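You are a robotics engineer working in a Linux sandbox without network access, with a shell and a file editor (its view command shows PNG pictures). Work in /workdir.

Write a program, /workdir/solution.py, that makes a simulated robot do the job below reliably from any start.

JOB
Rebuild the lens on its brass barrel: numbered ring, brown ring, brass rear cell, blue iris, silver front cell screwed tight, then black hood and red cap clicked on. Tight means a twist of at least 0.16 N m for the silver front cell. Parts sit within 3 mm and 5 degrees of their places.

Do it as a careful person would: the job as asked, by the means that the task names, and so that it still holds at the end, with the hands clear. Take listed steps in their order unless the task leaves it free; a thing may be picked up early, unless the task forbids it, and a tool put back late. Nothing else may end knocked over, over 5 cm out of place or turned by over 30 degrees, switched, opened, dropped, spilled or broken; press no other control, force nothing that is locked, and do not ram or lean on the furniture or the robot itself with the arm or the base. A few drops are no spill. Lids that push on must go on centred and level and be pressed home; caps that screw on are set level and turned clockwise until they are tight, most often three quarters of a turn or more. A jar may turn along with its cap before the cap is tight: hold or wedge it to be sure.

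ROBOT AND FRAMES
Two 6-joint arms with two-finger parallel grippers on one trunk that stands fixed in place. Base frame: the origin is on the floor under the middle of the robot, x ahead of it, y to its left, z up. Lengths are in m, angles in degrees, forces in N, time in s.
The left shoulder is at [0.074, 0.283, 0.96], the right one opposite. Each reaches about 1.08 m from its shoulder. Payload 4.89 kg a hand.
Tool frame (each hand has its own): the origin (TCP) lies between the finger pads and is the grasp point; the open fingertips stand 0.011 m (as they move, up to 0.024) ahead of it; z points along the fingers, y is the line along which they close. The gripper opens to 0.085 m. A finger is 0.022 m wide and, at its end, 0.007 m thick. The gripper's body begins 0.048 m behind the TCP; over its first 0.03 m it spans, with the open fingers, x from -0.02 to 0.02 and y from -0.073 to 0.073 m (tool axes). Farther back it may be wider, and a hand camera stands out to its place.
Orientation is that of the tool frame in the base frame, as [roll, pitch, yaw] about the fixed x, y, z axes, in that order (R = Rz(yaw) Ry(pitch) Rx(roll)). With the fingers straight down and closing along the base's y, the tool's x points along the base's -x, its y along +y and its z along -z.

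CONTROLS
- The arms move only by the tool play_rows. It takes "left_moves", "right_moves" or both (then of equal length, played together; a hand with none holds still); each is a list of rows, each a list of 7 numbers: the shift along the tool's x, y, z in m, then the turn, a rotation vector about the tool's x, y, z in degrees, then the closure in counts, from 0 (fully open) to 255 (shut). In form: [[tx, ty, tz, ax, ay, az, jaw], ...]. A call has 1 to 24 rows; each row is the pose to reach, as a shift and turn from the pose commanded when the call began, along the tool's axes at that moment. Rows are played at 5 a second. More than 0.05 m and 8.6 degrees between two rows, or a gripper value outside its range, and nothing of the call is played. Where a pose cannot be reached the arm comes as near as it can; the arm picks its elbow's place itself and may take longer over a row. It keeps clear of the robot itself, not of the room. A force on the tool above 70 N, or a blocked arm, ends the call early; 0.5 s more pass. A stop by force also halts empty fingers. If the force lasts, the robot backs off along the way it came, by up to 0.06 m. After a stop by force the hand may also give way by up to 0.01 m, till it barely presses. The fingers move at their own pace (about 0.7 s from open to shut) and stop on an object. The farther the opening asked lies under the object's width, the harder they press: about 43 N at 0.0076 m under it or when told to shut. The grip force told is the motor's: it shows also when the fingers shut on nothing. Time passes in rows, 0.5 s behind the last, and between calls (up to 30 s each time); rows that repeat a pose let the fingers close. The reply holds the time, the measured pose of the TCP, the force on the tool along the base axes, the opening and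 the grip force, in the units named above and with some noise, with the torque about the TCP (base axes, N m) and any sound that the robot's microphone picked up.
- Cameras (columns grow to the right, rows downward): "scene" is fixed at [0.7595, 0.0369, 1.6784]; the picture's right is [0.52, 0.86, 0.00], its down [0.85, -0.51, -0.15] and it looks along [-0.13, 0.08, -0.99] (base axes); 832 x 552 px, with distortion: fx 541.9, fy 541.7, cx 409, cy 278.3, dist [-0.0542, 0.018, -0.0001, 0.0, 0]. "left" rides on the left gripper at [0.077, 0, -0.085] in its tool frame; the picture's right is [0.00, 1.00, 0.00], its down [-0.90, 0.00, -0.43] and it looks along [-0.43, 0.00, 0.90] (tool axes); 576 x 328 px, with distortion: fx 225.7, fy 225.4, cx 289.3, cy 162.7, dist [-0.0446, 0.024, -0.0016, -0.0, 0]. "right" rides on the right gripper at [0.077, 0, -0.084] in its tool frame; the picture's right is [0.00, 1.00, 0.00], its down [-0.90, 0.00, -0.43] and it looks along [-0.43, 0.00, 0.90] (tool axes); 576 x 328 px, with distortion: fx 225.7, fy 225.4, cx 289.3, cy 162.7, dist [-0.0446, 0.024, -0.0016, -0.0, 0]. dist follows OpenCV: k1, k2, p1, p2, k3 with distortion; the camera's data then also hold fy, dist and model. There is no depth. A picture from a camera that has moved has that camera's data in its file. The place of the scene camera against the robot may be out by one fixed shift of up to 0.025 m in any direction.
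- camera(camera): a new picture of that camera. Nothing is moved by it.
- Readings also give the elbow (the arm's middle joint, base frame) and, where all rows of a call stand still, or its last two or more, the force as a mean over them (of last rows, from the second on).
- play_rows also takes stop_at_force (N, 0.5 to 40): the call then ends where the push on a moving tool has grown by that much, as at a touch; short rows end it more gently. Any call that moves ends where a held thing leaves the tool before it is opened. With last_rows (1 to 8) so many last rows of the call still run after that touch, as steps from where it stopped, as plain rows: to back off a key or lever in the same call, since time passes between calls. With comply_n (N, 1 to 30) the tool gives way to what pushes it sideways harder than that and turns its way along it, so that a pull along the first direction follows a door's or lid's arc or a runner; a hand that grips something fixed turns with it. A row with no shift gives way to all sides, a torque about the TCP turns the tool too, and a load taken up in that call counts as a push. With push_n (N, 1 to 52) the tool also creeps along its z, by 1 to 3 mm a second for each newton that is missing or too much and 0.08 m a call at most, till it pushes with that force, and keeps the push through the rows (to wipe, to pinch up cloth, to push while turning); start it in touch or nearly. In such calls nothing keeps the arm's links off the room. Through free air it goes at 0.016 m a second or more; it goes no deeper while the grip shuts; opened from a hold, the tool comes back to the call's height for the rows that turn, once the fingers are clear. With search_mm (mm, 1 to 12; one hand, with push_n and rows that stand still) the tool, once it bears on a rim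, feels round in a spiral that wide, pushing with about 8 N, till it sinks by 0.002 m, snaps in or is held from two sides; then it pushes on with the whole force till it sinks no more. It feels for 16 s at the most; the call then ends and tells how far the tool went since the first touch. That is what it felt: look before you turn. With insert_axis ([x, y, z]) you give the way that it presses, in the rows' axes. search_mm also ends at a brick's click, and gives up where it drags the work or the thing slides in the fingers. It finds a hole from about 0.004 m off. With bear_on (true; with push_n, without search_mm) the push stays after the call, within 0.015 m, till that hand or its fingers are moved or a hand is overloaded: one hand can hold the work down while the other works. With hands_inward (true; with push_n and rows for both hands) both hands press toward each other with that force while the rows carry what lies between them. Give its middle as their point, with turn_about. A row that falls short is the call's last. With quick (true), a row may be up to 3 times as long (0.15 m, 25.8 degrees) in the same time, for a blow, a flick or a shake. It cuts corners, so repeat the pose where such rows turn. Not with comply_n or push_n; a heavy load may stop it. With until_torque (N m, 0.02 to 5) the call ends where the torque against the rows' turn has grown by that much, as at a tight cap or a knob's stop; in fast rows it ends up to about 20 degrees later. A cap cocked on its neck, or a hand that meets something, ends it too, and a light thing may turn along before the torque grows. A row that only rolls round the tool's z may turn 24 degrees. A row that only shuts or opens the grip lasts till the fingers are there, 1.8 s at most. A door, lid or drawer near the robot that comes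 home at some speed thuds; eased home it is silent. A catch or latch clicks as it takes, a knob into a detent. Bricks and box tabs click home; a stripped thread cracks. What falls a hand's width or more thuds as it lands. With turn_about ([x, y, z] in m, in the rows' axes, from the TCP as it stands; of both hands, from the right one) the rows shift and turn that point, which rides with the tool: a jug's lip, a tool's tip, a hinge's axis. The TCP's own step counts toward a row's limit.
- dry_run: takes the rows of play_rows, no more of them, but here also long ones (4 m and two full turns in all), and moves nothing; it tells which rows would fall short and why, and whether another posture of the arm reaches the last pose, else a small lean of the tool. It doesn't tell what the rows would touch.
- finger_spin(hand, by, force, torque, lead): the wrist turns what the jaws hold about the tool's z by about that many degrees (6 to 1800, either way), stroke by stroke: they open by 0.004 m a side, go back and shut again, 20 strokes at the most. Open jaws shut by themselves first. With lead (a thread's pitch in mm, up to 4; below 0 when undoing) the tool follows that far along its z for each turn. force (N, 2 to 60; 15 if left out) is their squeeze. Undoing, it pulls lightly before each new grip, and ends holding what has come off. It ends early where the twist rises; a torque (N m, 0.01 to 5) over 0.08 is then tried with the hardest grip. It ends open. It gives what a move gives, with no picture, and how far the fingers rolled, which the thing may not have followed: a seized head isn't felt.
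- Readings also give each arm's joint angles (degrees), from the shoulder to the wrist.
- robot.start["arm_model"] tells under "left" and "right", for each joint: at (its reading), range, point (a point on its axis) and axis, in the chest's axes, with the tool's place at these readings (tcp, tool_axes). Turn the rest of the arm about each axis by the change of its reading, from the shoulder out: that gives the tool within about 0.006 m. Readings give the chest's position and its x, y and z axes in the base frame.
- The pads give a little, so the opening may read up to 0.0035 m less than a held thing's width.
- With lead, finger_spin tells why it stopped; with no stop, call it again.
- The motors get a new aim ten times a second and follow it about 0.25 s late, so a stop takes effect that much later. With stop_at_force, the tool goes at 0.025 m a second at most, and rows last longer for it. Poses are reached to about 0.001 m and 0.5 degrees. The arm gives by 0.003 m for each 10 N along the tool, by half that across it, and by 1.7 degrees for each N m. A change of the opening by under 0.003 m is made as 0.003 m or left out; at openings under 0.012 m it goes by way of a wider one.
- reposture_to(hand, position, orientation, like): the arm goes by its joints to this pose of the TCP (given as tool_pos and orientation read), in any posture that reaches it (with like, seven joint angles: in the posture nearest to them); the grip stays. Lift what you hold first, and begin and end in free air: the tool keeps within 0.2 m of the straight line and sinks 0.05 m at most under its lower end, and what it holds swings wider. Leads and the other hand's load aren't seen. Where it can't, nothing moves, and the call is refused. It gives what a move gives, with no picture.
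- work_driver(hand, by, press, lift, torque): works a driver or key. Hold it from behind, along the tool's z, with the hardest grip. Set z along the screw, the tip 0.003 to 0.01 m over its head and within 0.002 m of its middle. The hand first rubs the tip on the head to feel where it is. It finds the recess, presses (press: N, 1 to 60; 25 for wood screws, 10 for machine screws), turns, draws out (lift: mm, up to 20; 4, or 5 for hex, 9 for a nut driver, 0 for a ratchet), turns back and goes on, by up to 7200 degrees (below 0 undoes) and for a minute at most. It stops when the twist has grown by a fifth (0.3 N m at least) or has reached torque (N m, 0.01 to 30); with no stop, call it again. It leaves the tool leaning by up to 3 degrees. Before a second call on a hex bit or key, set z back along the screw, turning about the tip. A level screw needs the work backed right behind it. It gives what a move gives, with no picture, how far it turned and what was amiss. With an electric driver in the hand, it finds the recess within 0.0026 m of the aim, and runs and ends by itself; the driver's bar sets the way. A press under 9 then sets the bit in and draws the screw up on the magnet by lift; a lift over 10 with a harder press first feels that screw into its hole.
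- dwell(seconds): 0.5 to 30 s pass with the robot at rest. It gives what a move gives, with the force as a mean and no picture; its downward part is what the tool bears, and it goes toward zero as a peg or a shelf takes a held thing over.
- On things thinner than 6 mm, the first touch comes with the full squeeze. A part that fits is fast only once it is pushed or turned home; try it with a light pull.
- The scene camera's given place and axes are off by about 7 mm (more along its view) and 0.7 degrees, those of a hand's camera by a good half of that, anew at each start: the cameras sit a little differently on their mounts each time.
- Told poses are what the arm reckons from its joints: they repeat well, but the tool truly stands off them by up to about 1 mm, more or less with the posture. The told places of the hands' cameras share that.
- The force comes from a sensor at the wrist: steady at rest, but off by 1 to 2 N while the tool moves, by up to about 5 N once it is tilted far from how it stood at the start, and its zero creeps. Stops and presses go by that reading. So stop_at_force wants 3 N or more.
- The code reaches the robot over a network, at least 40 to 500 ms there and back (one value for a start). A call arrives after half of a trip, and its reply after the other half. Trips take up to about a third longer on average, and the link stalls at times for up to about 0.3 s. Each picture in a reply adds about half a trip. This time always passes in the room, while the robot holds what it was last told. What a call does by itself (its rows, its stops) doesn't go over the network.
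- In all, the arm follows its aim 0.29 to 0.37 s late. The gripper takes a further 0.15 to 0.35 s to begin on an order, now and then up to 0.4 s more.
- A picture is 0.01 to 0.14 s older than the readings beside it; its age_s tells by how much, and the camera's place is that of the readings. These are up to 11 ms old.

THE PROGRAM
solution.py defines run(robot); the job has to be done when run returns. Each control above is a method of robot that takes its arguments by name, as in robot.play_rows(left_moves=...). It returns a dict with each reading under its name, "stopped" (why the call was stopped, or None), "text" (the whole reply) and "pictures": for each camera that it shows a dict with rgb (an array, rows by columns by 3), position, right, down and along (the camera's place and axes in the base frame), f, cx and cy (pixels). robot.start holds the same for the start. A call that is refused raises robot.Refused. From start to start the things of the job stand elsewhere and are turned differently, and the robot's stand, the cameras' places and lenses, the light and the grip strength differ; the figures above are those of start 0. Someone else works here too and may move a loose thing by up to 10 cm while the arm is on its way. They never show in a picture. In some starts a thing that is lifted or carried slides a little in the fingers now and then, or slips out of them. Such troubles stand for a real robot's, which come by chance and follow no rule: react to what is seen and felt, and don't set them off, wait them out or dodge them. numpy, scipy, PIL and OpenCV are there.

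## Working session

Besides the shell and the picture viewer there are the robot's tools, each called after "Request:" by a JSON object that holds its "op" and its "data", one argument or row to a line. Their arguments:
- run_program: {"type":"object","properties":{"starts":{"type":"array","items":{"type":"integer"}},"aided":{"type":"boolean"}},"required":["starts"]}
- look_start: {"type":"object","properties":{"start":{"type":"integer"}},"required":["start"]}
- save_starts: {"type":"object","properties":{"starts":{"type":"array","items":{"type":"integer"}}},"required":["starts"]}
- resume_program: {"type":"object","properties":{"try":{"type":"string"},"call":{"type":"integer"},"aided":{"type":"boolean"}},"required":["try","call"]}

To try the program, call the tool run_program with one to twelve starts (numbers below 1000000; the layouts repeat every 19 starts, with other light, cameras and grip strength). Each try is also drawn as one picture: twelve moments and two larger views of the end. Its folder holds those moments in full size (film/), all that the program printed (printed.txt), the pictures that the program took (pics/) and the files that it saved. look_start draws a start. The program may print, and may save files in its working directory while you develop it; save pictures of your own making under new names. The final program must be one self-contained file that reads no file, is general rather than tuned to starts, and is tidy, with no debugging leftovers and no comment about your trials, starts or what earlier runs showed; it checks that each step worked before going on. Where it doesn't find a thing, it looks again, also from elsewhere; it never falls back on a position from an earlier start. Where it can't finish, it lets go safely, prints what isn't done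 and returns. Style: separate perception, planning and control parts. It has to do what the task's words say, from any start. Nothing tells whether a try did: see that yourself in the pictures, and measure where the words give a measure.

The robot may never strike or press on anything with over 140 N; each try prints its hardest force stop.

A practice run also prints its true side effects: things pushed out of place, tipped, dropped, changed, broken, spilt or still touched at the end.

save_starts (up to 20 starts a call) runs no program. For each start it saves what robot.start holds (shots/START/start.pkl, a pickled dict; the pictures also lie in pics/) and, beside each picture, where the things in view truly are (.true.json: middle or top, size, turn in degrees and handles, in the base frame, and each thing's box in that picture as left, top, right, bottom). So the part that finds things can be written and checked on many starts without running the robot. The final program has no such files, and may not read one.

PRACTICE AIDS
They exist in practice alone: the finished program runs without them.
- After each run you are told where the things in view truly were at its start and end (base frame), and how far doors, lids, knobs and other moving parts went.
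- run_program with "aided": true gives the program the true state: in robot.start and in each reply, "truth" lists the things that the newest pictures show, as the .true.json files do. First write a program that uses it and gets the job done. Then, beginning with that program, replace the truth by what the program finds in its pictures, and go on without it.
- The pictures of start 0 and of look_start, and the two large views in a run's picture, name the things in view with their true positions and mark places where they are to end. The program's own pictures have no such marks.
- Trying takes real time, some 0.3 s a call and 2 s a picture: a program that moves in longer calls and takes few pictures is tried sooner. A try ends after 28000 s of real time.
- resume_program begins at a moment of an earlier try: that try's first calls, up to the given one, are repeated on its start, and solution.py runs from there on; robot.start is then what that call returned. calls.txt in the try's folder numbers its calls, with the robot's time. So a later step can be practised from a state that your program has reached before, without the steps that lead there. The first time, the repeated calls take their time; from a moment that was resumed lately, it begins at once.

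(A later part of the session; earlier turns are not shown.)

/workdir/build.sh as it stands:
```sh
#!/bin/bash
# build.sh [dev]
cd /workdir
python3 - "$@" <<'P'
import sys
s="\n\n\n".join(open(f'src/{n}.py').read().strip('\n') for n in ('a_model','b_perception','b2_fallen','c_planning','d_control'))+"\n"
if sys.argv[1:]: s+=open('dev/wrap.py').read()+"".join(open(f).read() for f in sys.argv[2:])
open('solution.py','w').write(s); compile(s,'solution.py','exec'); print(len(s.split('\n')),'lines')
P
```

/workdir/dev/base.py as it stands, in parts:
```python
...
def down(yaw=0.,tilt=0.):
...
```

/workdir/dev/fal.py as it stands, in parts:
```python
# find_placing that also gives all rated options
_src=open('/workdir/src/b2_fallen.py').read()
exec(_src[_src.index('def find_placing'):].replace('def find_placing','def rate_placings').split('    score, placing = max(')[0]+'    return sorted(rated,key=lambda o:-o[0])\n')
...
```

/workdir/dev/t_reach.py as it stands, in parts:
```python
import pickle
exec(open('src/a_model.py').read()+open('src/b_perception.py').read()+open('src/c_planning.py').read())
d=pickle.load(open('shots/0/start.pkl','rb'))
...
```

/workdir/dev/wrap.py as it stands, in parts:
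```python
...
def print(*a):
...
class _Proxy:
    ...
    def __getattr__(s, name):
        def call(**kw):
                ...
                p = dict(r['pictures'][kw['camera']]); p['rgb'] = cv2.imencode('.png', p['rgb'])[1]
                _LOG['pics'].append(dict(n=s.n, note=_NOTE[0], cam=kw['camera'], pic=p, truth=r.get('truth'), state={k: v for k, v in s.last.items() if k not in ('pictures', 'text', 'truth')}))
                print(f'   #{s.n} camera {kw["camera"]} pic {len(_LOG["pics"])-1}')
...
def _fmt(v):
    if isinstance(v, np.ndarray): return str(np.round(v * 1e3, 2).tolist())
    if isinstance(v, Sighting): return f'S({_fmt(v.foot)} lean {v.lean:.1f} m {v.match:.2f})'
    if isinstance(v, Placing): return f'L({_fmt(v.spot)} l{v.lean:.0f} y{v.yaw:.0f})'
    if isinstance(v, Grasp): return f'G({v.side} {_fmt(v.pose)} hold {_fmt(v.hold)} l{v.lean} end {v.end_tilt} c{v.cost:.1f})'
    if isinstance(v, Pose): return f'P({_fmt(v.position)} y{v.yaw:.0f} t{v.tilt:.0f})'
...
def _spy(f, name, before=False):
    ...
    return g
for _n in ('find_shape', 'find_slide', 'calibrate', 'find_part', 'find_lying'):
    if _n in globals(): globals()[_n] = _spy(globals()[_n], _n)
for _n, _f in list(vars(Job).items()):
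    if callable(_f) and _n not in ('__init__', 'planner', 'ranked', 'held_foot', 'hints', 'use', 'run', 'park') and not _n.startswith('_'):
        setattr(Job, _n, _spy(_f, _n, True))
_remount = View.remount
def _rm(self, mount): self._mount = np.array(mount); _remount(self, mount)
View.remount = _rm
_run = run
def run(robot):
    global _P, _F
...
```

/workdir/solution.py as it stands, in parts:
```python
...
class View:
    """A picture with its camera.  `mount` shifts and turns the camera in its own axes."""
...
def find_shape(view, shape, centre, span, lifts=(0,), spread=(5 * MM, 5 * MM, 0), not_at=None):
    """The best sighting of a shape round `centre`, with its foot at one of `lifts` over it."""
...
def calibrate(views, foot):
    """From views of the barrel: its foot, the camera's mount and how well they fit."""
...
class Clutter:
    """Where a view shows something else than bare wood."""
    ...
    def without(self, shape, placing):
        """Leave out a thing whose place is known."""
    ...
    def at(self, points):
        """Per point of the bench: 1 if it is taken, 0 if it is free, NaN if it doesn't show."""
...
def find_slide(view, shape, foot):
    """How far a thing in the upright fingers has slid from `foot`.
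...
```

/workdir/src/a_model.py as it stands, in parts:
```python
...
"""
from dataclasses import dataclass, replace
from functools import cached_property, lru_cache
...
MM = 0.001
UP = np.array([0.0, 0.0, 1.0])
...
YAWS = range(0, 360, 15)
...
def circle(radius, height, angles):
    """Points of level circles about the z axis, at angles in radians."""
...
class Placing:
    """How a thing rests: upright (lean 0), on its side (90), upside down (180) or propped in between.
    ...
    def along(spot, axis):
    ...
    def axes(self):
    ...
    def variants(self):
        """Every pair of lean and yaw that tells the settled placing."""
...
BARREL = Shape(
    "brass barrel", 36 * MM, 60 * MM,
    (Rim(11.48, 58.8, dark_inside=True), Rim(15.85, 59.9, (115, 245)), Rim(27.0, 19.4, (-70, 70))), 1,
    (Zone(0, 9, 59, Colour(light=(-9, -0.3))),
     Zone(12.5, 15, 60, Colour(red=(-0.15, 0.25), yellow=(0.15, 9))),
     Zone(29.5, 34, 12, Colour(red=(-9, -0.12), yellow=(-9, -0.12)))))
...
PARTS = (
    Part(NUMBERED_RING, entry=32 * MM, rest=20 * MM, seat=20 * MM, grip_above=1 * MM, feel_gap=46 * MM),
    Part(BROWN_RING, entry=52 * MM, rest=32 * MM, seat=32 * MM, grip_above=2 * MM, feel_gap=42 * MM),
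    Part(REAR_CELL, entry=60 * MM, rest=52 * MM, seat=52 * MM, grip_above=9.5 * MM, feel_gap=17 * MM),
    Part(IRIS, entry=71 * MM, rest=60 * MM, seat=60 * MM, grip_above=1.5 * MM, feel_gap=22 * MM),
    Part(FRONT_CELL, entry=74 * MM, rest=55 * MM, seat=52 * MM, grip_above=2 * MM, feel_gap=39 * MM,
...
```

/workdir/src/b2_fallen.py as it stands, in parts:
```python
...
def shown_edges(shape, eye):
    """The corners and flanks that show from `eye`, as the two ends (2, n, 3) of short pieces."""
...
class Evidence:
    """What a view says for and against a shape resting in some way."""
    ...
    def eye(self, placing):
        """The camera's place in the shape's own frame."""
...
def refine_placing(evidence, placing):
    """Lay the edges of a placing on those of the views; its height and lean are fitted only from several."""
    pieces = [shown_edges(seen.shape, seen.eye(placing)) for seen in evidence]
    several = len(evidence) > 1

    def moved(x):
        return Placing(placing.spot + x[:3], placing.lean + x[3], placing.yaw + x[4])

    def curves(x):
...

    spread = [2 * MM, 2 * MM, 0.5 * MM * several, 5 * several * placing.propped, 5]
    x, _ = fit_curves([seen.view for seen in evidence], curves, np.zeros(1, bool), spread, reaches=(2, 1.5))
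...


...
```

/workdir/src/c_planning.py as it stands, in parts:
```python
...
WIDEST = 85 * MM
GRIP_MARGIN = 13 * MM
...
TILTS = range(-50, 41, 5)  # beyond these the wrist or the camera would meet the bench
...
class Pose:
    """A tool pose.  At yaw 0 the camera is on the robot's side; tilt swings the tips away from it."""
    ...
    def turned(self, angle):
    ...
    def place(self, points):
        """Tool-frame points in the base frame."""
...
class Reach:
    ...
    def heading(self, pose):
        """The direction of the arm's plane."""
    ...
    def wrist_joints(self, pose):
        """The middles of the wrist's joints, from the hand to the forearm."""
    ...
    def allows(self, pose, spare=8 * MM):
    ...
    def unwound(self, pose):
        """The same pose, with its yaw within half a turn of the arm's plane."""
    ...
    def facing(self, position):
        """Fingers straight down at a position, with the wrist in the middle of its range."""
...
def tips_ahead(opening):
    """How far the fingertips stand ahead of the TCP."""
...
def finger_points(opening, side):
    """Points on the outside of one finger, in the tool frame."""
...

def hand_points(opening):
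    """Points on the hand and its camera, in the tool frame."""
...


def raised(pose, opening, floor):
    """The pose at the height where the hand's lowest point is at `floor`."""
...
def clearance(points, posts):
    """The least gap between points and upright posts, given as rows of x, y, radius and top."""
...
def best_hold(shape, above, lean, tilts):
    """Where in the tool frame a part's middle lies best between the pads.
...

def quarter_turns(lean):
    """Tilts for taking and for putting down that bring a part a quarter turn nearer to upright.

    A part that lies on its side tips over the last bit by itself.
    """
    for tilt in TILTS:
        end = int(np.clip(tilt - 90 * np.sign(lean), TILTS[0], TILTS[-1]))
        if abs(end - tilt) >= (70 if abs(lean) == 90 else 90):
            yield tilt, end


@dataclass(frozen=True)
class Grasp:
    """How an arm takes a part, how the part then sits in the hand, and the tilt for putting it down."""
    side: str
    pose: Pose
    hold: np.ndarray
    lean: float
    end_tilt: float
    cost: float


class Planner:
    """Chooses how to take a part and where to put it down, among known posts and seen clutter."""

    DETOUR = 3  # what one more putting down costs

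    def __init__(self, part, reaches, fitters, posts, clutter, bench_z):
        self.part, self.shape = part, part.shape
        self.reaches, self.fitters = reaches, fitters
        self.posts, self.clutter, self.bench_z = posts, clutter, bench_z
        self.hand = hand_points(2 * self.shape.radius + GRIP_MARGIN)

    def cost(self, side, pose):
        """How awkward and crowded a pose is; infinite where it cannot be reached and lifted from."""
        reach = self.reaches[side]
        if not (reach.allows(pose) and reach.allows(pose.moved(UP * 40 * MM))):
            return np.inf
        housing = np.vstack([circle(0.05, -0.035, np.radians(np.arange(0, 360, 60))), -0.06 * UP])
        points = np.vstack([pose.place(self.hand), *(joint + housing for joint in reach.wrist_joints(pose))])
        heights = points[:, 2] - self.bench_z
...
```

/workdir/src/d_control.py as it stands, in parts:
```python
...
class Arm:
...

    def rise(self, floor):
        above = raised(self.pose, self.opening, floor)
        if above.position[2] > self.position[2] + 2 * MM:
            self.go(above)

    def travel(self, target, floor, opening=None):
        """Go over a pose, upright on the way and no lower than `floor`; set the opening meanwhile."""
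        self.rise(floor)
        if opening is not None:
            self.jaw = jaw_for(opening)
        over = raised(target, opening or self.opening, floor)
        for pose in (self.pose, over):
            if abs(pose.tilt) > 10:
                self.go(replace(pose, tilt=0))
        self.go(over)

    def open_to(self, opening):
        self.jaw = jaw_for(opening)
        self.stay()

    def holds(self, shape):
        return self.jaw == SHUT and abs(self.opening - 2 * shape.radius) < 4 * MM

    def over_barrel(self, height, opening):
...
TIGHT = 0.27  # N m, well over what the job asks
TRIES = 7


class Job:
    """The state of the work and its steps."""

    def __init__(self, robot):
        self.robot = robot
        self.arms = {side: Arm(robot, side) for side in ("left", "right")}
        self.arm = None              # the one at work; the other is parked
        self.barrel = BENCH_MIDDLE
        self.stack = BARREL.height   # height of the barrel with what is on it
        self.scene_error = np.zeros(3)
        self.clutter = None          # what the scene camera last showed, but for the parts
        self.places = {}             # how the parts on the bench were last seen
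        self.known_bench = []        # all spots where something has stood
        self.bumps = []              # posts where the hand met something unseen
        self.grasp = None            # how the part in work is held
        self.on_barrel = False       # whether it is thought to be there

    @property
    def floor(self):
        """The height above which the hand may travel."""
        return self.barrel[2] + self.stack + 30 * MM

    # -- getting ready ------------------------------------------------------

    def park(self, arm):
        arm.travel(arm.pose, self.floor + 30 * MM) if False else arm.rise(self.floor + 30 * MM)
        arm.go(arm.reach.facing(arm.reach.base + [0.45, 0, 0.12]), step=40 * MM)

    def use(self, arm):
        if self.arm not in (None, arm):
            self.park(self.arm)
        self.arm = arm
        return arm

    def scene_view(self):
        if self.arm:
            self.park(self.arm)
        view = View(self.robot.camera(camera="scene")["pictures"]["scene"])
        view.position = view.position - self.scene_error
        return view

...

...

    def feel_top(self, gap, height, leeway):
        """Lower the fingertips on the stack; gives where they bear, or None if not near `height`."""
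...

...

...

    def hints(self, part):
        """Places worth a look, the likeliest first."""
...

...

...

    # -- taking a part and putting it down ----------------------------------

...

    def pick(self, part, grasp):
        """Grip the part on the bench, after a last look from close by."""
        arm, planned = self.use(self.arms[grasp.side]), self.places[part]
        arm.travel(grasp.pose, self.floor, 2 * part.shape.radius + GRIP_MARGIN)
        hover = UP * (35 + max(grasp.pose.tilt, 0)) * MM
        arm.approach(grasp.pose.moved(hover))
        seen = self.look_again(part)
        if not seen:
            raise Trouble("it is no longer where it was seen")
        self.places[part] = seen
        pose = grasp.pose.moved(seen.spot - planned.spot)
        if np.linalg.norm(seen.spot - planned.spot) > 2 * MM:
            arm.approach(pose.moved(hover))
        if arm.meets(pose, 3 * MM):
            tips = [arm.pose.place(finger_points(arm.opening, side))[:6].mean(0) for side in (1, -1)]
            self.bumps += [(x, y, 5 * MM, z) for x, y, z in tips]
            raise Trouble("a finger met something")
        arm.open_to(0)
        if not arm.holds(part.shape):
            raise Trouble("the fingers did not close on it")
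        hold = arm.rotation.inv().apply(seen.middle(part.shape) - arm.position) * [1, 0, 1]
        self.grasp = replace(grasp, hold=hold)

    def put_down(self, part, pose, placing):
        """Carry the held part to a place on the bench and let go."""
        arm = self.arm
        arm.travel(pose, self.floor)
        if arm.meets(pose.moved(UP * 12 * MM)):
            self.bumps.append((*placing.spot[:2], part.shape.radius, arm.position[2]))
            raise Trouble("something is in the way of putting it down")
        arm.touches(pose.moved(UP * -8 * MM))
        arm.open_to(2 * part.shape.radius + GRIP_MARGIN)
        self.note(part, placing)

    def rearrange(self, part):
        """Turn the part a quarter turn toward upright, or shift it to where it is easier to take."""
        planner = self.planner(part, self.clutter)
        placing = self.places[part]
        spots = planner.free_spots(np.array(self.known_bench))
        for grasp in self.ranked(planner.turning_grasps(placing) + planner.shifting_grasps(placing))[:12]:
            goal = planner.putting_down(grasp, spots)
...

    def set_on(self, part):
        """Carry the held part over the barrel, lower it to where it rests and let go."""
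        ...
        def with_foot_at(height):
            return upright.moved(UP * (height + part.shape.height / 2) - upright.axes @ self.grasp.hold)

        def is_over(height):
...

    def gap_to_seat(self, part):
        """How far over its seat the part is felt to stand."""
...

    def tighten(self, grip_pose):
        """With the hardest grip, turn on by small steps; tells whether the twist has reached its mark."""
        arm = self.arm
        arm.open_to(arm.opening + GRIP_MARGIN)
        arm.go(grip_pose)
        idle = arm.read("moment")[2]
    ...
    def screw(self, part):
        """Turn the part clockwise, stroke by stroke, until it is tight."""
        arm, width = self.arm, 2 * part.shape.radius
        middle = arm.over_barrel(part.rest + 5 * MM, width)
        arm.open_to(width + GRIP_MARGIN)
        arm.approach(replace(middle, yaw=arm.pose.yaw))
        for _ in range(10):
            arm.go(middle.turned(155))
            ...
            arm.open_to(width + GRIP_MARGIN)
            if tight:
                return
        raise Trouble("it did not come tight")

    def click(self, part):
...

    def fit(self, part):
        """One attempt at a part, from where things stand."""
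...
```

```bash
cd /workdir && python3 - <<'E'
s=open('src/b2_fallen.py').read()
s=s.replace('''    """Lay the edges of a placing on those of the views; its height and lean are fitted only from several."""
    pieces = [shown_edges(seen.shape, seen.eye(placing)) for seen in evidence]
    several = len(evidence) > 1

    def moved(x):
        return Placing(placing.spot + x[:3], placing.lean + x[3], placing.yaw + x[4])
''','''    """Lay the edges of a placing on those of the views."""
    pieces = [shown_edges(seen.shape, seen.eye(placing)) for seen in evidence]

    def moved(x):
        return Placing(placing.spot + [x[0], x[1], 0], placing.lean + x[2], placing.yaw + x[3])
''').replace("spread = [2 * MM, 2 * MM, 0.5 * MM * several, 5 * several * placing.propped, 5]","spread = [2 * MM, 2 * MM, 5 * placing.propped, 5]")
open('src/b2_fallen.py','w').write(s)

s=open('src/c_planning.py').read()
s=s.replace('''def hand_points(opening):''','''@lru_cache(maxsize=32)
def hand_points(opening):''')
i=s.index('def quarter_turns')
s=s[:i]+'''def quarter_turns(lean):
    """Tilts for taking and for putting down that bring a part a quarter turn nearer to upright.

    A part that lay on its side tips over the last bit by itself.
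    """
    for tilt in TILTS:
        end = int(np.clip(tilt - 90 * np.sign(lean), TILTS[0], TILTS[-1]))
        if abs(end - tilt) >= (70 if abs(lean) == 90 else 90):
            yield tilt, end


def no_turns(_lean):
    return zip(TILTS, TILTS)


@dataclass(frozen=True)
class Grasp:
    """How an arm takes a part, how the part then sits in the hand, and the tilt for putting it down."""
    side: str
    pose: Pose
    width: float
    hold: np.ndarray  # the part's middle
    axis: np.ndarray  # and its axis, in the tool frame
    end_tilt: float = 0
    cost: float = 0

    def pose_for(self, middle, yaw, tilt):
        """The tool pose that has the part's middle at a place."""
        pose = Pose(middle, yaw, tilt)
        return pose.moved(-pose.axes @ self.hold)


class Planner:
    """Chooses how to take a part and where to put it down, among known posts and seen clutter."""

    DETOUR = 4    # what one more putting down costs
    BLOCKED = 20  # what a pose costs where the hand would meet a post

    def __init__(self, part, reaches, fitters, posts, clutter, bench_z):
        self.part, self.shape = part, part.shape
        self.reaches, self.fitters = reaches, fitters
        self.posts, self.clutter, self.bench_z = posts, clutter, bench_z

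    def cost(self, side, pose, width):
        """How awkward and crowded a pose is; infinite where it cannot be reached and lifted from."""
        reach = self.reaches[side]
        if not (reach.allows(pose) and reach.allows(pose.moved(UP * 40 * MM))):
            return np.inf
        housing = np.vstack([circle(0.05, -0.035, np.radians(np.arange(0, 360, 60))), -0.06 * UP])
        points = np.vstack([pose.place(hand_points(width + GRIP_MARGIN)),
                            *(joint + housing for joint in reach.wrist_joints(pose))])
        heights = points[:, 2] - self.bench_z
        if heights.min() < 0:
            return np.inf
        seen = np.nan_to_num(self.clutter.at(points - np.outer(heights, UP)), nan=0.15)
        risk = np.where(heights < 45 * MM, 1 / (1 + heights / (20 * MM)), 0.15 * (heights < 0.15))
        gap = clearance(points, self.posts)
        return (4 * max(0, 1 - gap / (20 * MM)) + self.BLOCKED * (gap < 2 * MM) + 0.3 * seen @ risk
                + 0.01 * abs(pose.tilt) + 0.002 * abs(pose.yaw - reach.heading(pose)))

    def grasps(self, sides, placing, above, tilts_for, by_ends=False):
        """The reachable grasps with the pairs of tilts that tilts_for(lean) gives.

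        The fingers close across the part's diameter, or else on the ends of a part that lies on its side.
        """
        gripped = self.shape
        if by_ends:
            gripped = replace(gripped, radius=gripped.height / 2, height=2 * gripped.radius)
            above = max(above, gripped.height - 20 * MM)
        for side, (lean, yaw) in product(sides, placing.variants()):
            lean, yaw = (0, yaw + 90) if by_ends else (lean, yaw)
            for tilt, end in tilts_for(lean):
                hold = best_hold(gripped, above, lean - tilt, (tilt, end))
                pose = Pose(placing.middle(self.shape), yaw, tilt)
                pose = self.reaches[side].unwound(pose.moved(-pose.axes @ hold))
                cost = self.cost(side, pose, 2 * gripped.radius)
                if cost < np.inf:
                    yield Grasp(side, pose, 2 * gripped.radius, hold, placing.axes[:, 2] @ pose.axes, end, cost)

    def fitting_grasps(self, placing):
        """Grasps from which the part can go on the barrel."""
        if abs(placing.lean) > 45 or placing.propped:
            return []
        return list(self.grasps(self.fitters, placing, self.part.grip_above, lambda lean: [(0, 0)]))

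    def turning_grasps(self, placing):
        return [] if placing.propped else list(self.grasps(self.reaches, placing, 2 * MM, quarter_turns))

    def shifting_grasps(self, placing):
        shifts = list(self.grasps(self.reaches, placing, 2 * MM, no_turns))
        if placing.on_side:
            shifts += self.grasps(self.reaches, placing, 2 * MM, no_turns, by_ends=True)
        return [replace(grasp, cost=grasp.cost + self.DETOUR) for grasp in shifts]

    def free_spots(self, region, count=10):
        """Well spread spots of bare wood within the convex hull of `region`, the roomiest first."""
        hull = cv2.convexHull(region[:, :2].astype(np.float32))
        patch = circle(np.linspace(0, self.shape.radius + 12 * MM, 6)[:, None], 0.0,
                       np.radians(np.arange(0, 360, 15))).reshape(-1, 3)
        rated = []
        for x, y in product(*(np.arange(values.min(), values.max() + MM, 10 * MM) for values in region.T[:2])):
            spot = np.array([x, y, self.bench_z])
            gap = clearance(spot[None], self.posts) - self.shape.radius
            inside = cv2.pointPolygonTest(hull, (float(x), float(y)), True)
            taken = np.nan_to_num(self.clutter.at(spot + patch), nan=0.2).mean()
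            if gap > 10 * MM and inside > -5 * MM and taken < 0.15:
                rated.append((min(gap, 60 * MM) + inside / 2 - taken, spot))
        spots = []
        for _, spot in sorted(rated, key=lambda option: -option[0]):
            if len(spots) < count and all(np.linalg.norm(spot - other) > 30 * MM for other in spots):
                spots.append(spot)
        return spots

    def putting_down(self, grasp, spots):
        """The pose that puts the held part where it is best taken on from and how it then rests, or None."""
        outlooks, options = {}, []
        for (index, spot), yaw in product(enumerate(spots), YAWS):
            touching = Placing.along(spot, Pose(spot, yaw, grasp.end_tilt).axes @ grasp.axis)
            pose = self.reaches[grasp.side].unwound(grasp.pose_for(touching.middle(self.shape), yaw, grasp.end_tilt))
            cost = self.cost(grasp.side, pose, grasp.width)
            if cost < self.BLOCKED:
                placing = touching.settled
                key = index, yaw * placing.on_side
                if key not in outlooks:
                    later = self.fitting_grasps(placing) + self.turning_grasps(placing)
                    outlooks[key] = min((then.cost for then in later), default=2 * self.BLOCKED)
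                way = np.linalg.norm(pose.position - grasp.pose.position)
                options.append((cost + outlooks[key] + 0.1 * index + 2 * way, pose, placing))
        return min(options, key=lambda option: option[0])[1:] if options else None
'''
open('src/c_planning.py','w').write(s)

s=open('src/d_control.py').read()
s=s.replace('''    def rise(self, floor):
        above = raised(self.pose, self.opening, floor)
        if above.position[2] > self.position[2] + 2 * MM:
            self.go(above)

    def travel(self, target, floor, opening=None):
        """Go over a pose, upright on the way and no lower than `floor`; set the opening meanwhile."""
        self.rise(floor)
        if opening is not None:
            self.jaw = jaw_for(opening)
        over = raised(target, opening or self.opening, floor)
        for pose in (self.pose, over):
            if abs(pose.tilt) > 10:
                self.go(replace(pose, tilt=0))
        self.go(over)
''','''    def rise(self, floor):
        """Go straight up to over `floor`, and set the tool upright."""
        above = raised(self.pose, self.opening, floor)
        if above.position[2] > self.position[2] + 2 * MM:
            self.go(above)
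        if abs(above.tilt) > 10:
            self.go(replace(self.pose, tilt=0))

    def travel(self, target, floor, opening=None):
        """Go over a pose, upright on the way and no lower than `floor`; set the opening meanwhile."""
        self.rise(floor)
        if opening is not None:
            self.jaw = jaw_for(opening)
        over = raised(target, self.opening if opening is None else opening, floor)
        if abs(over.tilt) > 10:
            self.go(replace(over, tilt=0))
        self.go(over)
''')
s=s.replace('''    def holds(self, shape):
        return self.jaw == SHUT and abs(self.opening - 2 * shape.radius) < 4 * MM
''','''    def holds(self, width):
        return self.jaw == SHUT and abs(self.opening - width) < 4 * MM

    def release(self):
        self.open_to(min(self.opening + GRIP_MARGIN, WIDEST))
''')
i=s.index('class Job:'); j=s.index('    def feel_top')
s=s[:i]+'''class Job:
    """The state of the work and its steps."""

    def __init__(self, robot):
        self.robot = robot
        self.arms = {side: Arm(robot, side) for side in ("left", "right")}
        self.arm = self.arms["left"]  # the one at work; the other is parked
        self.barrel = BENCH_MIDDLE
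        self.stack = BARREL.height    # height of the barrel with what is on it
        self.scene_error = np.zeros(3)
        self.clutter = None           # what the scene camera showed at first, but for the parts
        self.places = {}              # how the parts on the bench were last seen or put down
        self.known_bench = []         # all spots where something has stood
        self.bumps = []               # posts where the hand met something unseen
        self.grasp = None             # how the part in work is held, while it is
        self.on_barrel = False        # whether it is thought to be there
        self.disturbed = False        # whether it may have tipped or rolled
        self.setbacks = 0             # how often work on it has gone wrong

    @property
    def floor(self):
        """The height above which the hand may travel among the parts."""
        return self.barrel[2] + self.stack + 30 * MM

    @property
    def high_floor(self):
        """The height above which it also clears the jars and bottles."""
        return self.barrel[2] + 165 * MM

    # -- getting ready ------------------------------------------------------

    def park(self, arm):
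        arm.rise(self.floor + 30 * MM)
        arm.go(arm.reach.facing(arm.reach.base + [0.45, 0, 0.12]), step=40 * MM)

    def use(self, arm):
        if self.arm is not arm:
            self.park(self.arm)
        self.arm = arm
        return arm

    def scene_view(self):
        self.park(self.arm)
        view = View(self.robot.camera(camera="scene")["pictures"]["scene"])
        view.position = view.position - self.scene_error
        return view

    def find_barrel(self, scene):
        """Its rough place, by the scene camera or else by a sweep with a hand camera."""
        seen = None if self.setbacks % 2 else find_shape(scene, BARREL, BENCH_MIDDLE, 0.5)
        for shift in product((0, -0.15, 0.15), (0.07, -0.1)):
            if seen is None:
                hint = BENCH_MIDDLE + [*shift, 0]
                arm = self.use(self.arms["left"])
                arm.travel(arm.reach.facing(hint), self.high_floor + 50 * MM, WIDEST)
                seen = find_shape(arm.look(), BARREL, hint, 0.16)
        if seen is None:
            raise Trouble("the barrel was not found")
        return seen

    def survey(self):
        """Find the barrel and, roughly, the parts."""
        for arm in self.arms.values():
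            self.park(arm)
        view = self.scene_view()
        self.barrel = self.find_barrel(view)
        for arm in sorted(self.arms.values(), key=lambda arm: arm.reach.spare(arm.reach.facing(self.barrel))):
            self.gauge(self.use(arm))
        if self.arm.barrel is None:
            raise Trouble("the barrel could not be measured")
        seen = find_shape(view, BARREL, self.barrel, 60 * MM)
        if seen is not None:
            self.scene_error = seen - self.barrel
            view.position = view.position - self.scene_error
        self.clutter = Clutter(view)
        self.known_bench.append(self.barrel)
        for part in PARTS:
            seen = find_shape(view, part.shape, self.barrel, 0.45, not_at=self.barrel)
            if seen is not None:
                self.note(part, Placing(seen))

    def gauge(self, arm):
        """Measure the barrel's place and the camera's mount against each other."""
        arm.travel(arm.reach.facing(self.barrel), self.floor + 30 * MM, WIDEST)
        seen = find_shape(arm.look(), BARREL, self.barrel, 80 * MM, spread=(5 * MM,) * 3)
        if seen is None:
            return
        foot = np.array([*seen[:2], self.barrel[2]])
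        views = []
        for height, side, turn in ((90, 50, 100), (15, 0, 100), (15, 0, -100), (90, -50, -100), (90, 0, 0), (15, 0, 0)):
            pose = arm.reach.facing(foot + UP * (self.stack + height * MM + tips_ahead(WIDEST)))
            pose = pose.turned(turn + 7 * self.setbacks)
            arm.go(pose.moved(pose.axes[:, 1] * side * MM))
            views.append(arm.look())
        foot, mount, match = calibrate(views, foot)
        if match < 0.5:
            return
        if arm.reach.allows(arm.reach.facing(foot + UP * 0.15), spare=12 * MM):
            arm.barrel = foot
            top = self.feel_top(22 * MM, BARREL.height, 15 * MM)
            if top is None:
                raise Trouble("the barrel was not felt where it was seen")
            foot, mount, _ = calibrate(views, foot + UP * (top - BARREL.height))
            arm.barrel = foot
        self.barrel, arm.mount = foot, mount

'''+s[j:]
i=s.index('    def hints(self'); j=s.index('    # -- taking a part')
s=s[:i]+'''    def view_of(self, spot, turn=0, back=0.0):
        """A view of a spot from the arm that is best placed for it."""
        def unfitness(arm):
            spare = arm.reach.spare(arm.reach.facing(spot + UP * 70 * MM))
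            return spare < 8 * MM or arm.barrel is None, spare < 8 * MM or arm is not self.arm, -spare

        arm = self.use(min(self.arms.values(), key=unfitness))
        known = min(np.linalg.norm(spot - other) for other in self.known_bench) < 70 * MM
        pose = arm.reach.facing(spot).turned(turn)
        arm.travel(pose.moved(pose.axes[:, 0] * back), self.floor + 20 * MM if known else self.high_floor, WIDEST)
        return arm.look()

    def glance(self, part):
        """Find an upright part near its last place; gives its placing or None, and a view."""
        spot = self.places[part].spot
        for _ in range(2):
            view = self.view_of(spot)
            seen = find_shape(view, part.shape, spot, 0.14, not_at=self.barrel)
            if seen is None or np.linalg.norm(seen - spot) < 30 * MM:
                break
            spot = seen
        return None if seen is None else Placing(seen), view

    def search(self, part):
        """Find a part that may rest anywhere and in any way; gives its placing and a view."""
        known = self.places.get(part)
        stack = replace(BARREL, radius=26 * MM, height=self.stack)
        news = Clutter(self.scene_view()).without(stack, Placing(self.barrel)).news(
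            self.clutter.view, part.shape, self.barrel, 0.45)
        spots = news[:1] + [known.spot] * bool(known) + news[1:]
        for spot in spots:
            views = [self.view_of(spot, turn + 17 * (self.setbacks % 3), 25 * MM) for turn in (100, -15, -130)]
            seen = find_placing(views, part.shape, spot, 25 * MM)
            if seen and known and seen.on_side and seen.axes[:, 2] @ known.axes[:, 2] < -0.7:
                seen = replace(seen, yaw=seen.yaw + 180)  # it still lies the way it was put down
            if seen:
                return seen, views[-1]
        self.on_barrel = True
        raise Trouble("it was not found on the bench")

    def locate(self, part):
        """Note how the part rests; gives what else is seen around it."""
        seen, view = self.glance(part) if part in self.places and not self.disturbed else (None, None)
        if not seen:
            seen, view = self.search(part)
        self.note(part, seen)
        return Clutter(view).without(part.shape, seen)

    def look_again(self, part):
        """The part's placing from close by, or None if it has gone."""
        view, known = self.arm.look(), self.places[part]
        seen = None if known.lean else find_shape(view, part.shape, known.spot, 10 * MM)
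        if seen is not None:
            return Placing(seen)
        return find_placing([view], part.shape, known.spot, 8 * MM, [(known.lean, known.yaw)])

'''+s[j:]
i=s.index('    def pick(self'); j=s.index('    def set_on(self')
s=s[:i]+'''    def pick(self, part, grasp):
        """Grip the part on the bench, after a last look from close by."""
        arm, planned = self.use(self.arms[grasp.side]), self.places[part]
        arm.travel(grasp.pose, self.floor, grasp.width + GRIP_MARGIN)
        hover = UP * (35 + max(grasp.pose.tilt, 0)) * MM
        arm.approach(grasp.pose.moved(hover))
        seen = self.look_again(part)
        if not seen:
            raise Trouble("it is no longer where it was seen")
        middle = seen.middle(part.shape)
        pose = grasp.pose_for(middle, grasp.pose.yaw + (seen.yaw - planned.yaw) * seen.on_side, grasp.pose.tilt)
        if np.linalg.norm(seen.spot - planned.spot) > 2 * MM:
            arm.approach(pose.moved(hover))
        if arm.meets(pose, 3 * MM) and arm.position[2] > pose.position[2] + 2 * MM:
            tips = [arm.pose.place(finger_points(arm.opening, side))[:6].mean(0) for side in (1, -1)]
            self.bumps += [(x, y, 5 * MM, z) for x, y, z in tips]
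            raise Trouble("a finger met something")
        arm.open_to(0)
        if not arm.holds(grasp.width):
            raise Trouble("the fingers did not close on it")
        self.places[part] = Placing(seen.spot)
        self.grasp = replace(grasp, hold=arm.rotation.inv().apply(middle - arm.position) * [1, 0, 1])

    def put_down(self, part, pose, placing):
        """Carry the held part to a place on the bench and let go."""
        arm = self.arm
        arm.travel(pose, self.floor)
        if arm.meets(pose.moved(UP * 18 * MM)):
            self.bumps.append((*placing.spot[:2], part.shape.radius, arm.position[2]))
            raise Trouble("something is in the way of putting it down")
        arm.touches(pose.moved(UP * -15 * MM))
        arm.release()
        self.note(part, placing)
        self.grasp, self.disturbed = None, True

    def set_aside(self, part):
        """Put the held part down on a free spot, as it is."""
        planner = self.planner(part, self.clutter)
        goal = planner.putting_down(self.grasp, planner.free_spots(np.array(self.known_bench)))
        if not goal:
            raise Trouble("there is no free spot to put it down")
        self.put_down(part, *goal)

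    def rearrange(self, part, clutter):
        """Turn the part a quarter turn toward upright, or shift it to where it is easier to take."""
        near, wide = self.planner(part, clutter), self.planner(part, self.clutter)
        placing = self.places[part]
        spots = wide.free_spots(np.array(self.known_bench))
        for grasp in self.ranked(near.turning_grasps(placing) + near.shifting_grasps(placing))[:12]:
            goal = wide.putting_down(grasp, spots)
            if goal:
                self.pick(part, grasp)
                return self.put_down(part, *goal)
        raise Trouble("there is no way to take it and put it down")

    def take(self, part):
        """End with the part upright in the fingers of an arm that reaches the barrel."""
        for _ in range(6):
            clutter = self.locate(part)
            grasps = self.ranked(self.planner(part, clutter).fitting_grasps(self.places[part]))
            if grasps and grasps[0].cost < Planner.BLOCKED:
                return self.pick(part, grasps[0])
            self.rearrange(part, clutter)
        raise Trouble("it could not be brought upright within reach")

    def take_off(self, part):
        """If the part is on the barrel and comes off it easily, put it back on the bench."""
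        arm = self.use(max((arm for arm in self.arms.values() if arm.barrel is not None),
                           key=lambda arm: arm.reach.spare(arm.over_barrel(0, 0))))
        width, above = 2 * part.shape.radius, max(part.grip_above, 2.5 * MM)
        for height, opening in ((part.rest + above, width), (self.stack + 1.5 * MM, 0)):
            pose = arm.over_barrel(height, opening).turned(90 * (self.setbacks % 2))
            arm.travel(pose, self.floor + 10 * MM, WIDEST)
            arm.meets(pose)
            arm.open_to(0)
            if arm.holds(width) or (arm.opening > 1.5 * MM and not opening):
                if arm.move(arm.pose.moved(UP * 45 * MM), step=4 * MM, stop_at_force=15):
                    return arm.open_to(WIDEST)
                hold = UP * (tips_ahead(arm.opening) + above - part.shape.height / 2)
                self.grasp, self.on_barrel = Grasp(arm.side, pose, arm.opening, hold, -UP), False
                return self.set_aside(part)
            arm.open_to(WIDEST)
        self.on_barrel = False

    # -- fitting a part -----------------------------------------------------

    def held_foot(self, part):
        return self.arm.position + self.arm.rotation.apply(self.grasp.hold) - UP * part.shape.height / 2

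    def check_hold(self, part):
        """See whether the part has slid along the fingers, and allow for that."""
        arm = self.arm
        if not arm.holds(self.grasp.width):
            raise Trouble("it slipped out of the fingers")
        shift = find_slide(arm.look(), part.shape, self.held_foot(part))
        self.grasp = replace(self.grasp, hold=self.grasp.hold + arm.rotation.inv().apply(shift) * [1, 0, 1])

'''+s[j:]
s=s.replace('''            return upright.moved(UP * (height + part.shape.height / 2) - upright.axes @ self.grasp.hold)
''','''            return self.grasp.pose_for(arm.barrel + UP * (height + part.shape.height / 2), upright.yaw, 0)
''')
s=s.replace('''                arm.open_to(2 * part.shape.radius + GRIP_MARGIN)
                self.places.pop(part, None)
                self.on_barrel = True
''','''                arm.release()
                self.grasp, self.on_barrel = None, True
''')
i=s.index('    def gap_to_seat'); j=s.index('    def tighten')
s=s[:i]+s[j:]
s=s.replace('''        arm.open_to(arm.opening + GRIP_MARGIN)
        arm.go(grip_pose)''','''        arm.release()
        arm.go(grip_pose)''')
s=s.replace('''        """Turn the part clockwise, stroke by stroke, until it is tight."""''','''        """Turn the part clockwise, stroke by stroke; tells whether it came tight."""''')
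s=s.replace('''            if tight:
                return
        raise Trouble("it did not come tight")
''','''            if tight:
                return True
        return False
''')
s=s.replace('''        arm.open_to(width + GRIP_MARGIN)
        arm.approach(replace(middle, yaw=arm.pose.yaw))
''','''        if arm.opening < width + GRIP_MARGIN / 2:
            arm.travel(middle, self.floor, width + GRIP_MARGIN)
        arm.approach(replace(middle, yaw=arm.pose.yaw))
''')
i=s.index('    def fit(self')
s=s[:i]+'''    def fix(self, part):
        """Screw or press the part home if it needs that; tells whether it is then felt to be on its seat."""
        leeway = 1.5 * MM
        if part.fixing == "screw" and not self.screw(part):
            return False
        if part.fixing == "click" and not self.click(part):
            leeway = 0.5 * MM
        top = part.seat + part.shape.height
        felt = self.feel_top(part.feel_gap, top, 8 * MM)
        return felt is not None and top - 2 * MM < felt < top + leeway

    def fit(self, part):
        """One attempt at a part, from where things stand."""
        if self.on_barrel:
            self.take_off(part)
        if not self.on_barrel:
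            self.take(part)
            self.set_on(part)
        if not (self.fix(part) or self.fix(part)):
            raise Trouble("it does not come to its seat")
        self.stack = max(self.stack, part.seat + part.shape.height)
        self.places.pop(part, None)
        self.on_barrel, self.disturbed, self.bumps = False, False, []

    # -- the whole job ------------------------------------------------------

    def recover(self, part):
        """Leave the hand empty and clear; a part that it still holds is put down first."""
        self.disturbed = part is not None
        for _ in range(3):
            with suppress(Trouble):
                if self.grasp and self.arm.holds(self.grasp.width):
                    self.set_aside(part)
        self.grasp = None
        with suppress(Trouble):
            if self.arm.jaw == SHUT or self.arm.read("grasp_force") > 5:
                self.arm.release()
        with suppress(Trouble):
            self.arm.rise(self.floor)

    def attempt(self, part):
        """Fit a part, or survey the bench if there is none, again and again; tells whether it worked."""
        for self.setbacks in range(TRIES):
            try:
                self.fit(part) if part else self.survey()
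                return True
            except Trouble as trouble:
                print(f"{part.name if part else 'survey'}: {trouble}")
                self.recover(part)
        return False

    def run(self):
        """Gives the parts that could not be fitted."""
        left = list(PARTS)
        if self.attempt(None):
            while left and self.attempt(left[0]):
                left.pop(0)
        with suppress(Trouble):
            self.park(self.arm)
        return left


def run(robot):
    left = Job(robot).run()
    print("Not done: " + ", ".join(part.name for part in left) if left else "The lens is rebuilt.")
'''
s=s.replace("TRIES = 7","TRIES = 8")
open('src/d_control.py','w').write(s)
s=open('src/a_model.py').read()
s=s.replace("from dataclasses import","from contextlib import suppress\nfrom dataclasses import")
open('src/a_model.py','w').write(s)

s=open('dev/wrap.py').read()
s=s.replace("""    if isinstance(v, Sighting): return f'S({_fmt(v.foot)} lean {v.lean:.1f} m {v.match:.2f})'\n""","")
s=s.replace("hold {_fmt(v.hold)} l{v.lean} end","w{v.width*1e3:.0f} hold {_fmt(v.hold)} ax {np.round(v.axis,2).tolist()} end")
s=s.replace("'find_part', 'find_lying'","'find_placing'").replace("'hints', 'use', 'run', 'park'","'view_of', 'use', 'run', 'park', 'attempt', 'note'")
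s=s.replace("_remount = View.remount","""_fine = Evidence.fine_score
def _fs(self, placing):
    r = _fine(self, placing); _BEST.setdefault(id(placing), [placing]).append(r); return r
Evidence.fine_score = _fs
_BEST = {}
_fp = find_placing
def find_placing(*a, **k):
    _BEST.clear(); r = _fp(*a, **k)
    print('   rated', ' '.join(f'l{v[0].lean:.0f}y{v[0].yaw:.0f}:{np.mean(v[1:]):.2f}' for v in sorted(_BEST.values(), key=lambda v: -np.mean(v[1:]))[:5]))
    return r
Clutter.news = _spy(Clutter.news, 'news')
_remount = View.remount""")
s=s.replace("_LOG['pics'].append(dict(n=s.n,","_LOG['pics'].append(dict(n=s.n, mount=_JOB[0].arms[kw['camera']].mount if kw['camera'] != 'scene' else None,")
s=s.replace("_run = run\n","""_JOB = [None]
_init = Job.__init__
def _ini(self, robot): _JOB[0] = self; _init(self, robot)
Job.__init__ = _ini
_run = run\n""")
open('dev/wrap.py','w').write(s)
E
./build.sh dev && python3 -m pyflakes solution.py 2>/dev/null | head; sed -n '/def set_on/,/def fix/p' src/d_control.py
```

```text
1572 lines
    def set_on(self, part):
        """Carry the held part over the barrel, lower it to where it rests and let go."""
        arm = self.arm
        upright = arm.reach.facing(arm.barrel)

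        def with_foot_at(height):
            return self.grasp.pose_for(arm.barrel + UP * (height + part.shape.height / 2), upright.yaw, 0)

        def is_over(height):
            return self.held_foot(part)[2] > arm.barrel[2] + height

        for width in (3, 3, 6):
            arm.travel(upright, self.floor)
            self.check_hold(part)
            if not arm.meets(with_foot_at(self.stack + 8 * MM)):
                arm.touches(with_foot_at(part.rest - 4 * MM))
            if is_over(part.rest + 2.5 * MM):
                arm.stay(4, push_n=8, search_mm=width)
            if is_over(part.rest + 2.5 * MM):
                self.check_hold(part)
            if not is_over((part.rest + part.entry) / 2):
                arm.release()
                self.grasp, self.on_barrel = None, True
                return
        raise Trouble("it does not go on")

    def tighten(self, grip_pose):
        """With the hardest grip, turn on by small steps; tells whether the twist has reached its mark."""
        arm = self.arm
        arm.release()
        arm.go(grip_pose)
        idle = arm.read("moment")[2]
        arm.open_to(0)
        for turned in np.arange(1.5, 46, 1.5):
            arm.move(grip_pose.turned(-turned))
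            if arm.read("moment")[2] - idle >= TIGHT:
                return True
        return False

    def screw(self, part):
        """Turn the part clockwise, stroke by stroke; tells whether it came tight."""
        arm, width = self.arm, 2 * part.shape.radius
        middle = arm.over_barrel(part.rest + 5 * MM, width)
        if arm.opening < width + GRIP_MARGIN / 2:
            arm.travel(middle, self.floor, width + GRIP_MARGIN)
        arm.approach(replace(middle, yaw=arm.pose.yaw))
        for _ in range(10):
            arm.go(middle.turned(155))
            idle = arm.read("moment")[2]
            arm.open_to(width - 4.5 * MM)
            stiff = arm.move(middle.turned(-155), push_n=4, until_torque=0.1) or arm.read("moment")[2] - idle > 0.12
            tight = stiff and self.tighten(middle)
            arm.open_to(width + GRIP_MARGIN)
            if tight:
                return True
        return False

    def click(self, part):
        """Press the part home; tells whether it was heard to snap."""
        arm = self.arm
        height, gap = part.ledge
        pose = arm.over_barrel(part.rest + height + 1.5 * MM, gap)
        arm.travel(pose, arm.barrel[2] + part.rest + part.shape.height + 8 * MM, gap + GRIP_MARGIN if gap else 0)
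        arm.approach(pose)
        arm.open_to(0)
        snapped = arm.push((20, 30, 40, 52))
        if gap:
            arm.open_to(gap + GRIP_MARGIN)
        return snapped

    def fix(self, part):
```

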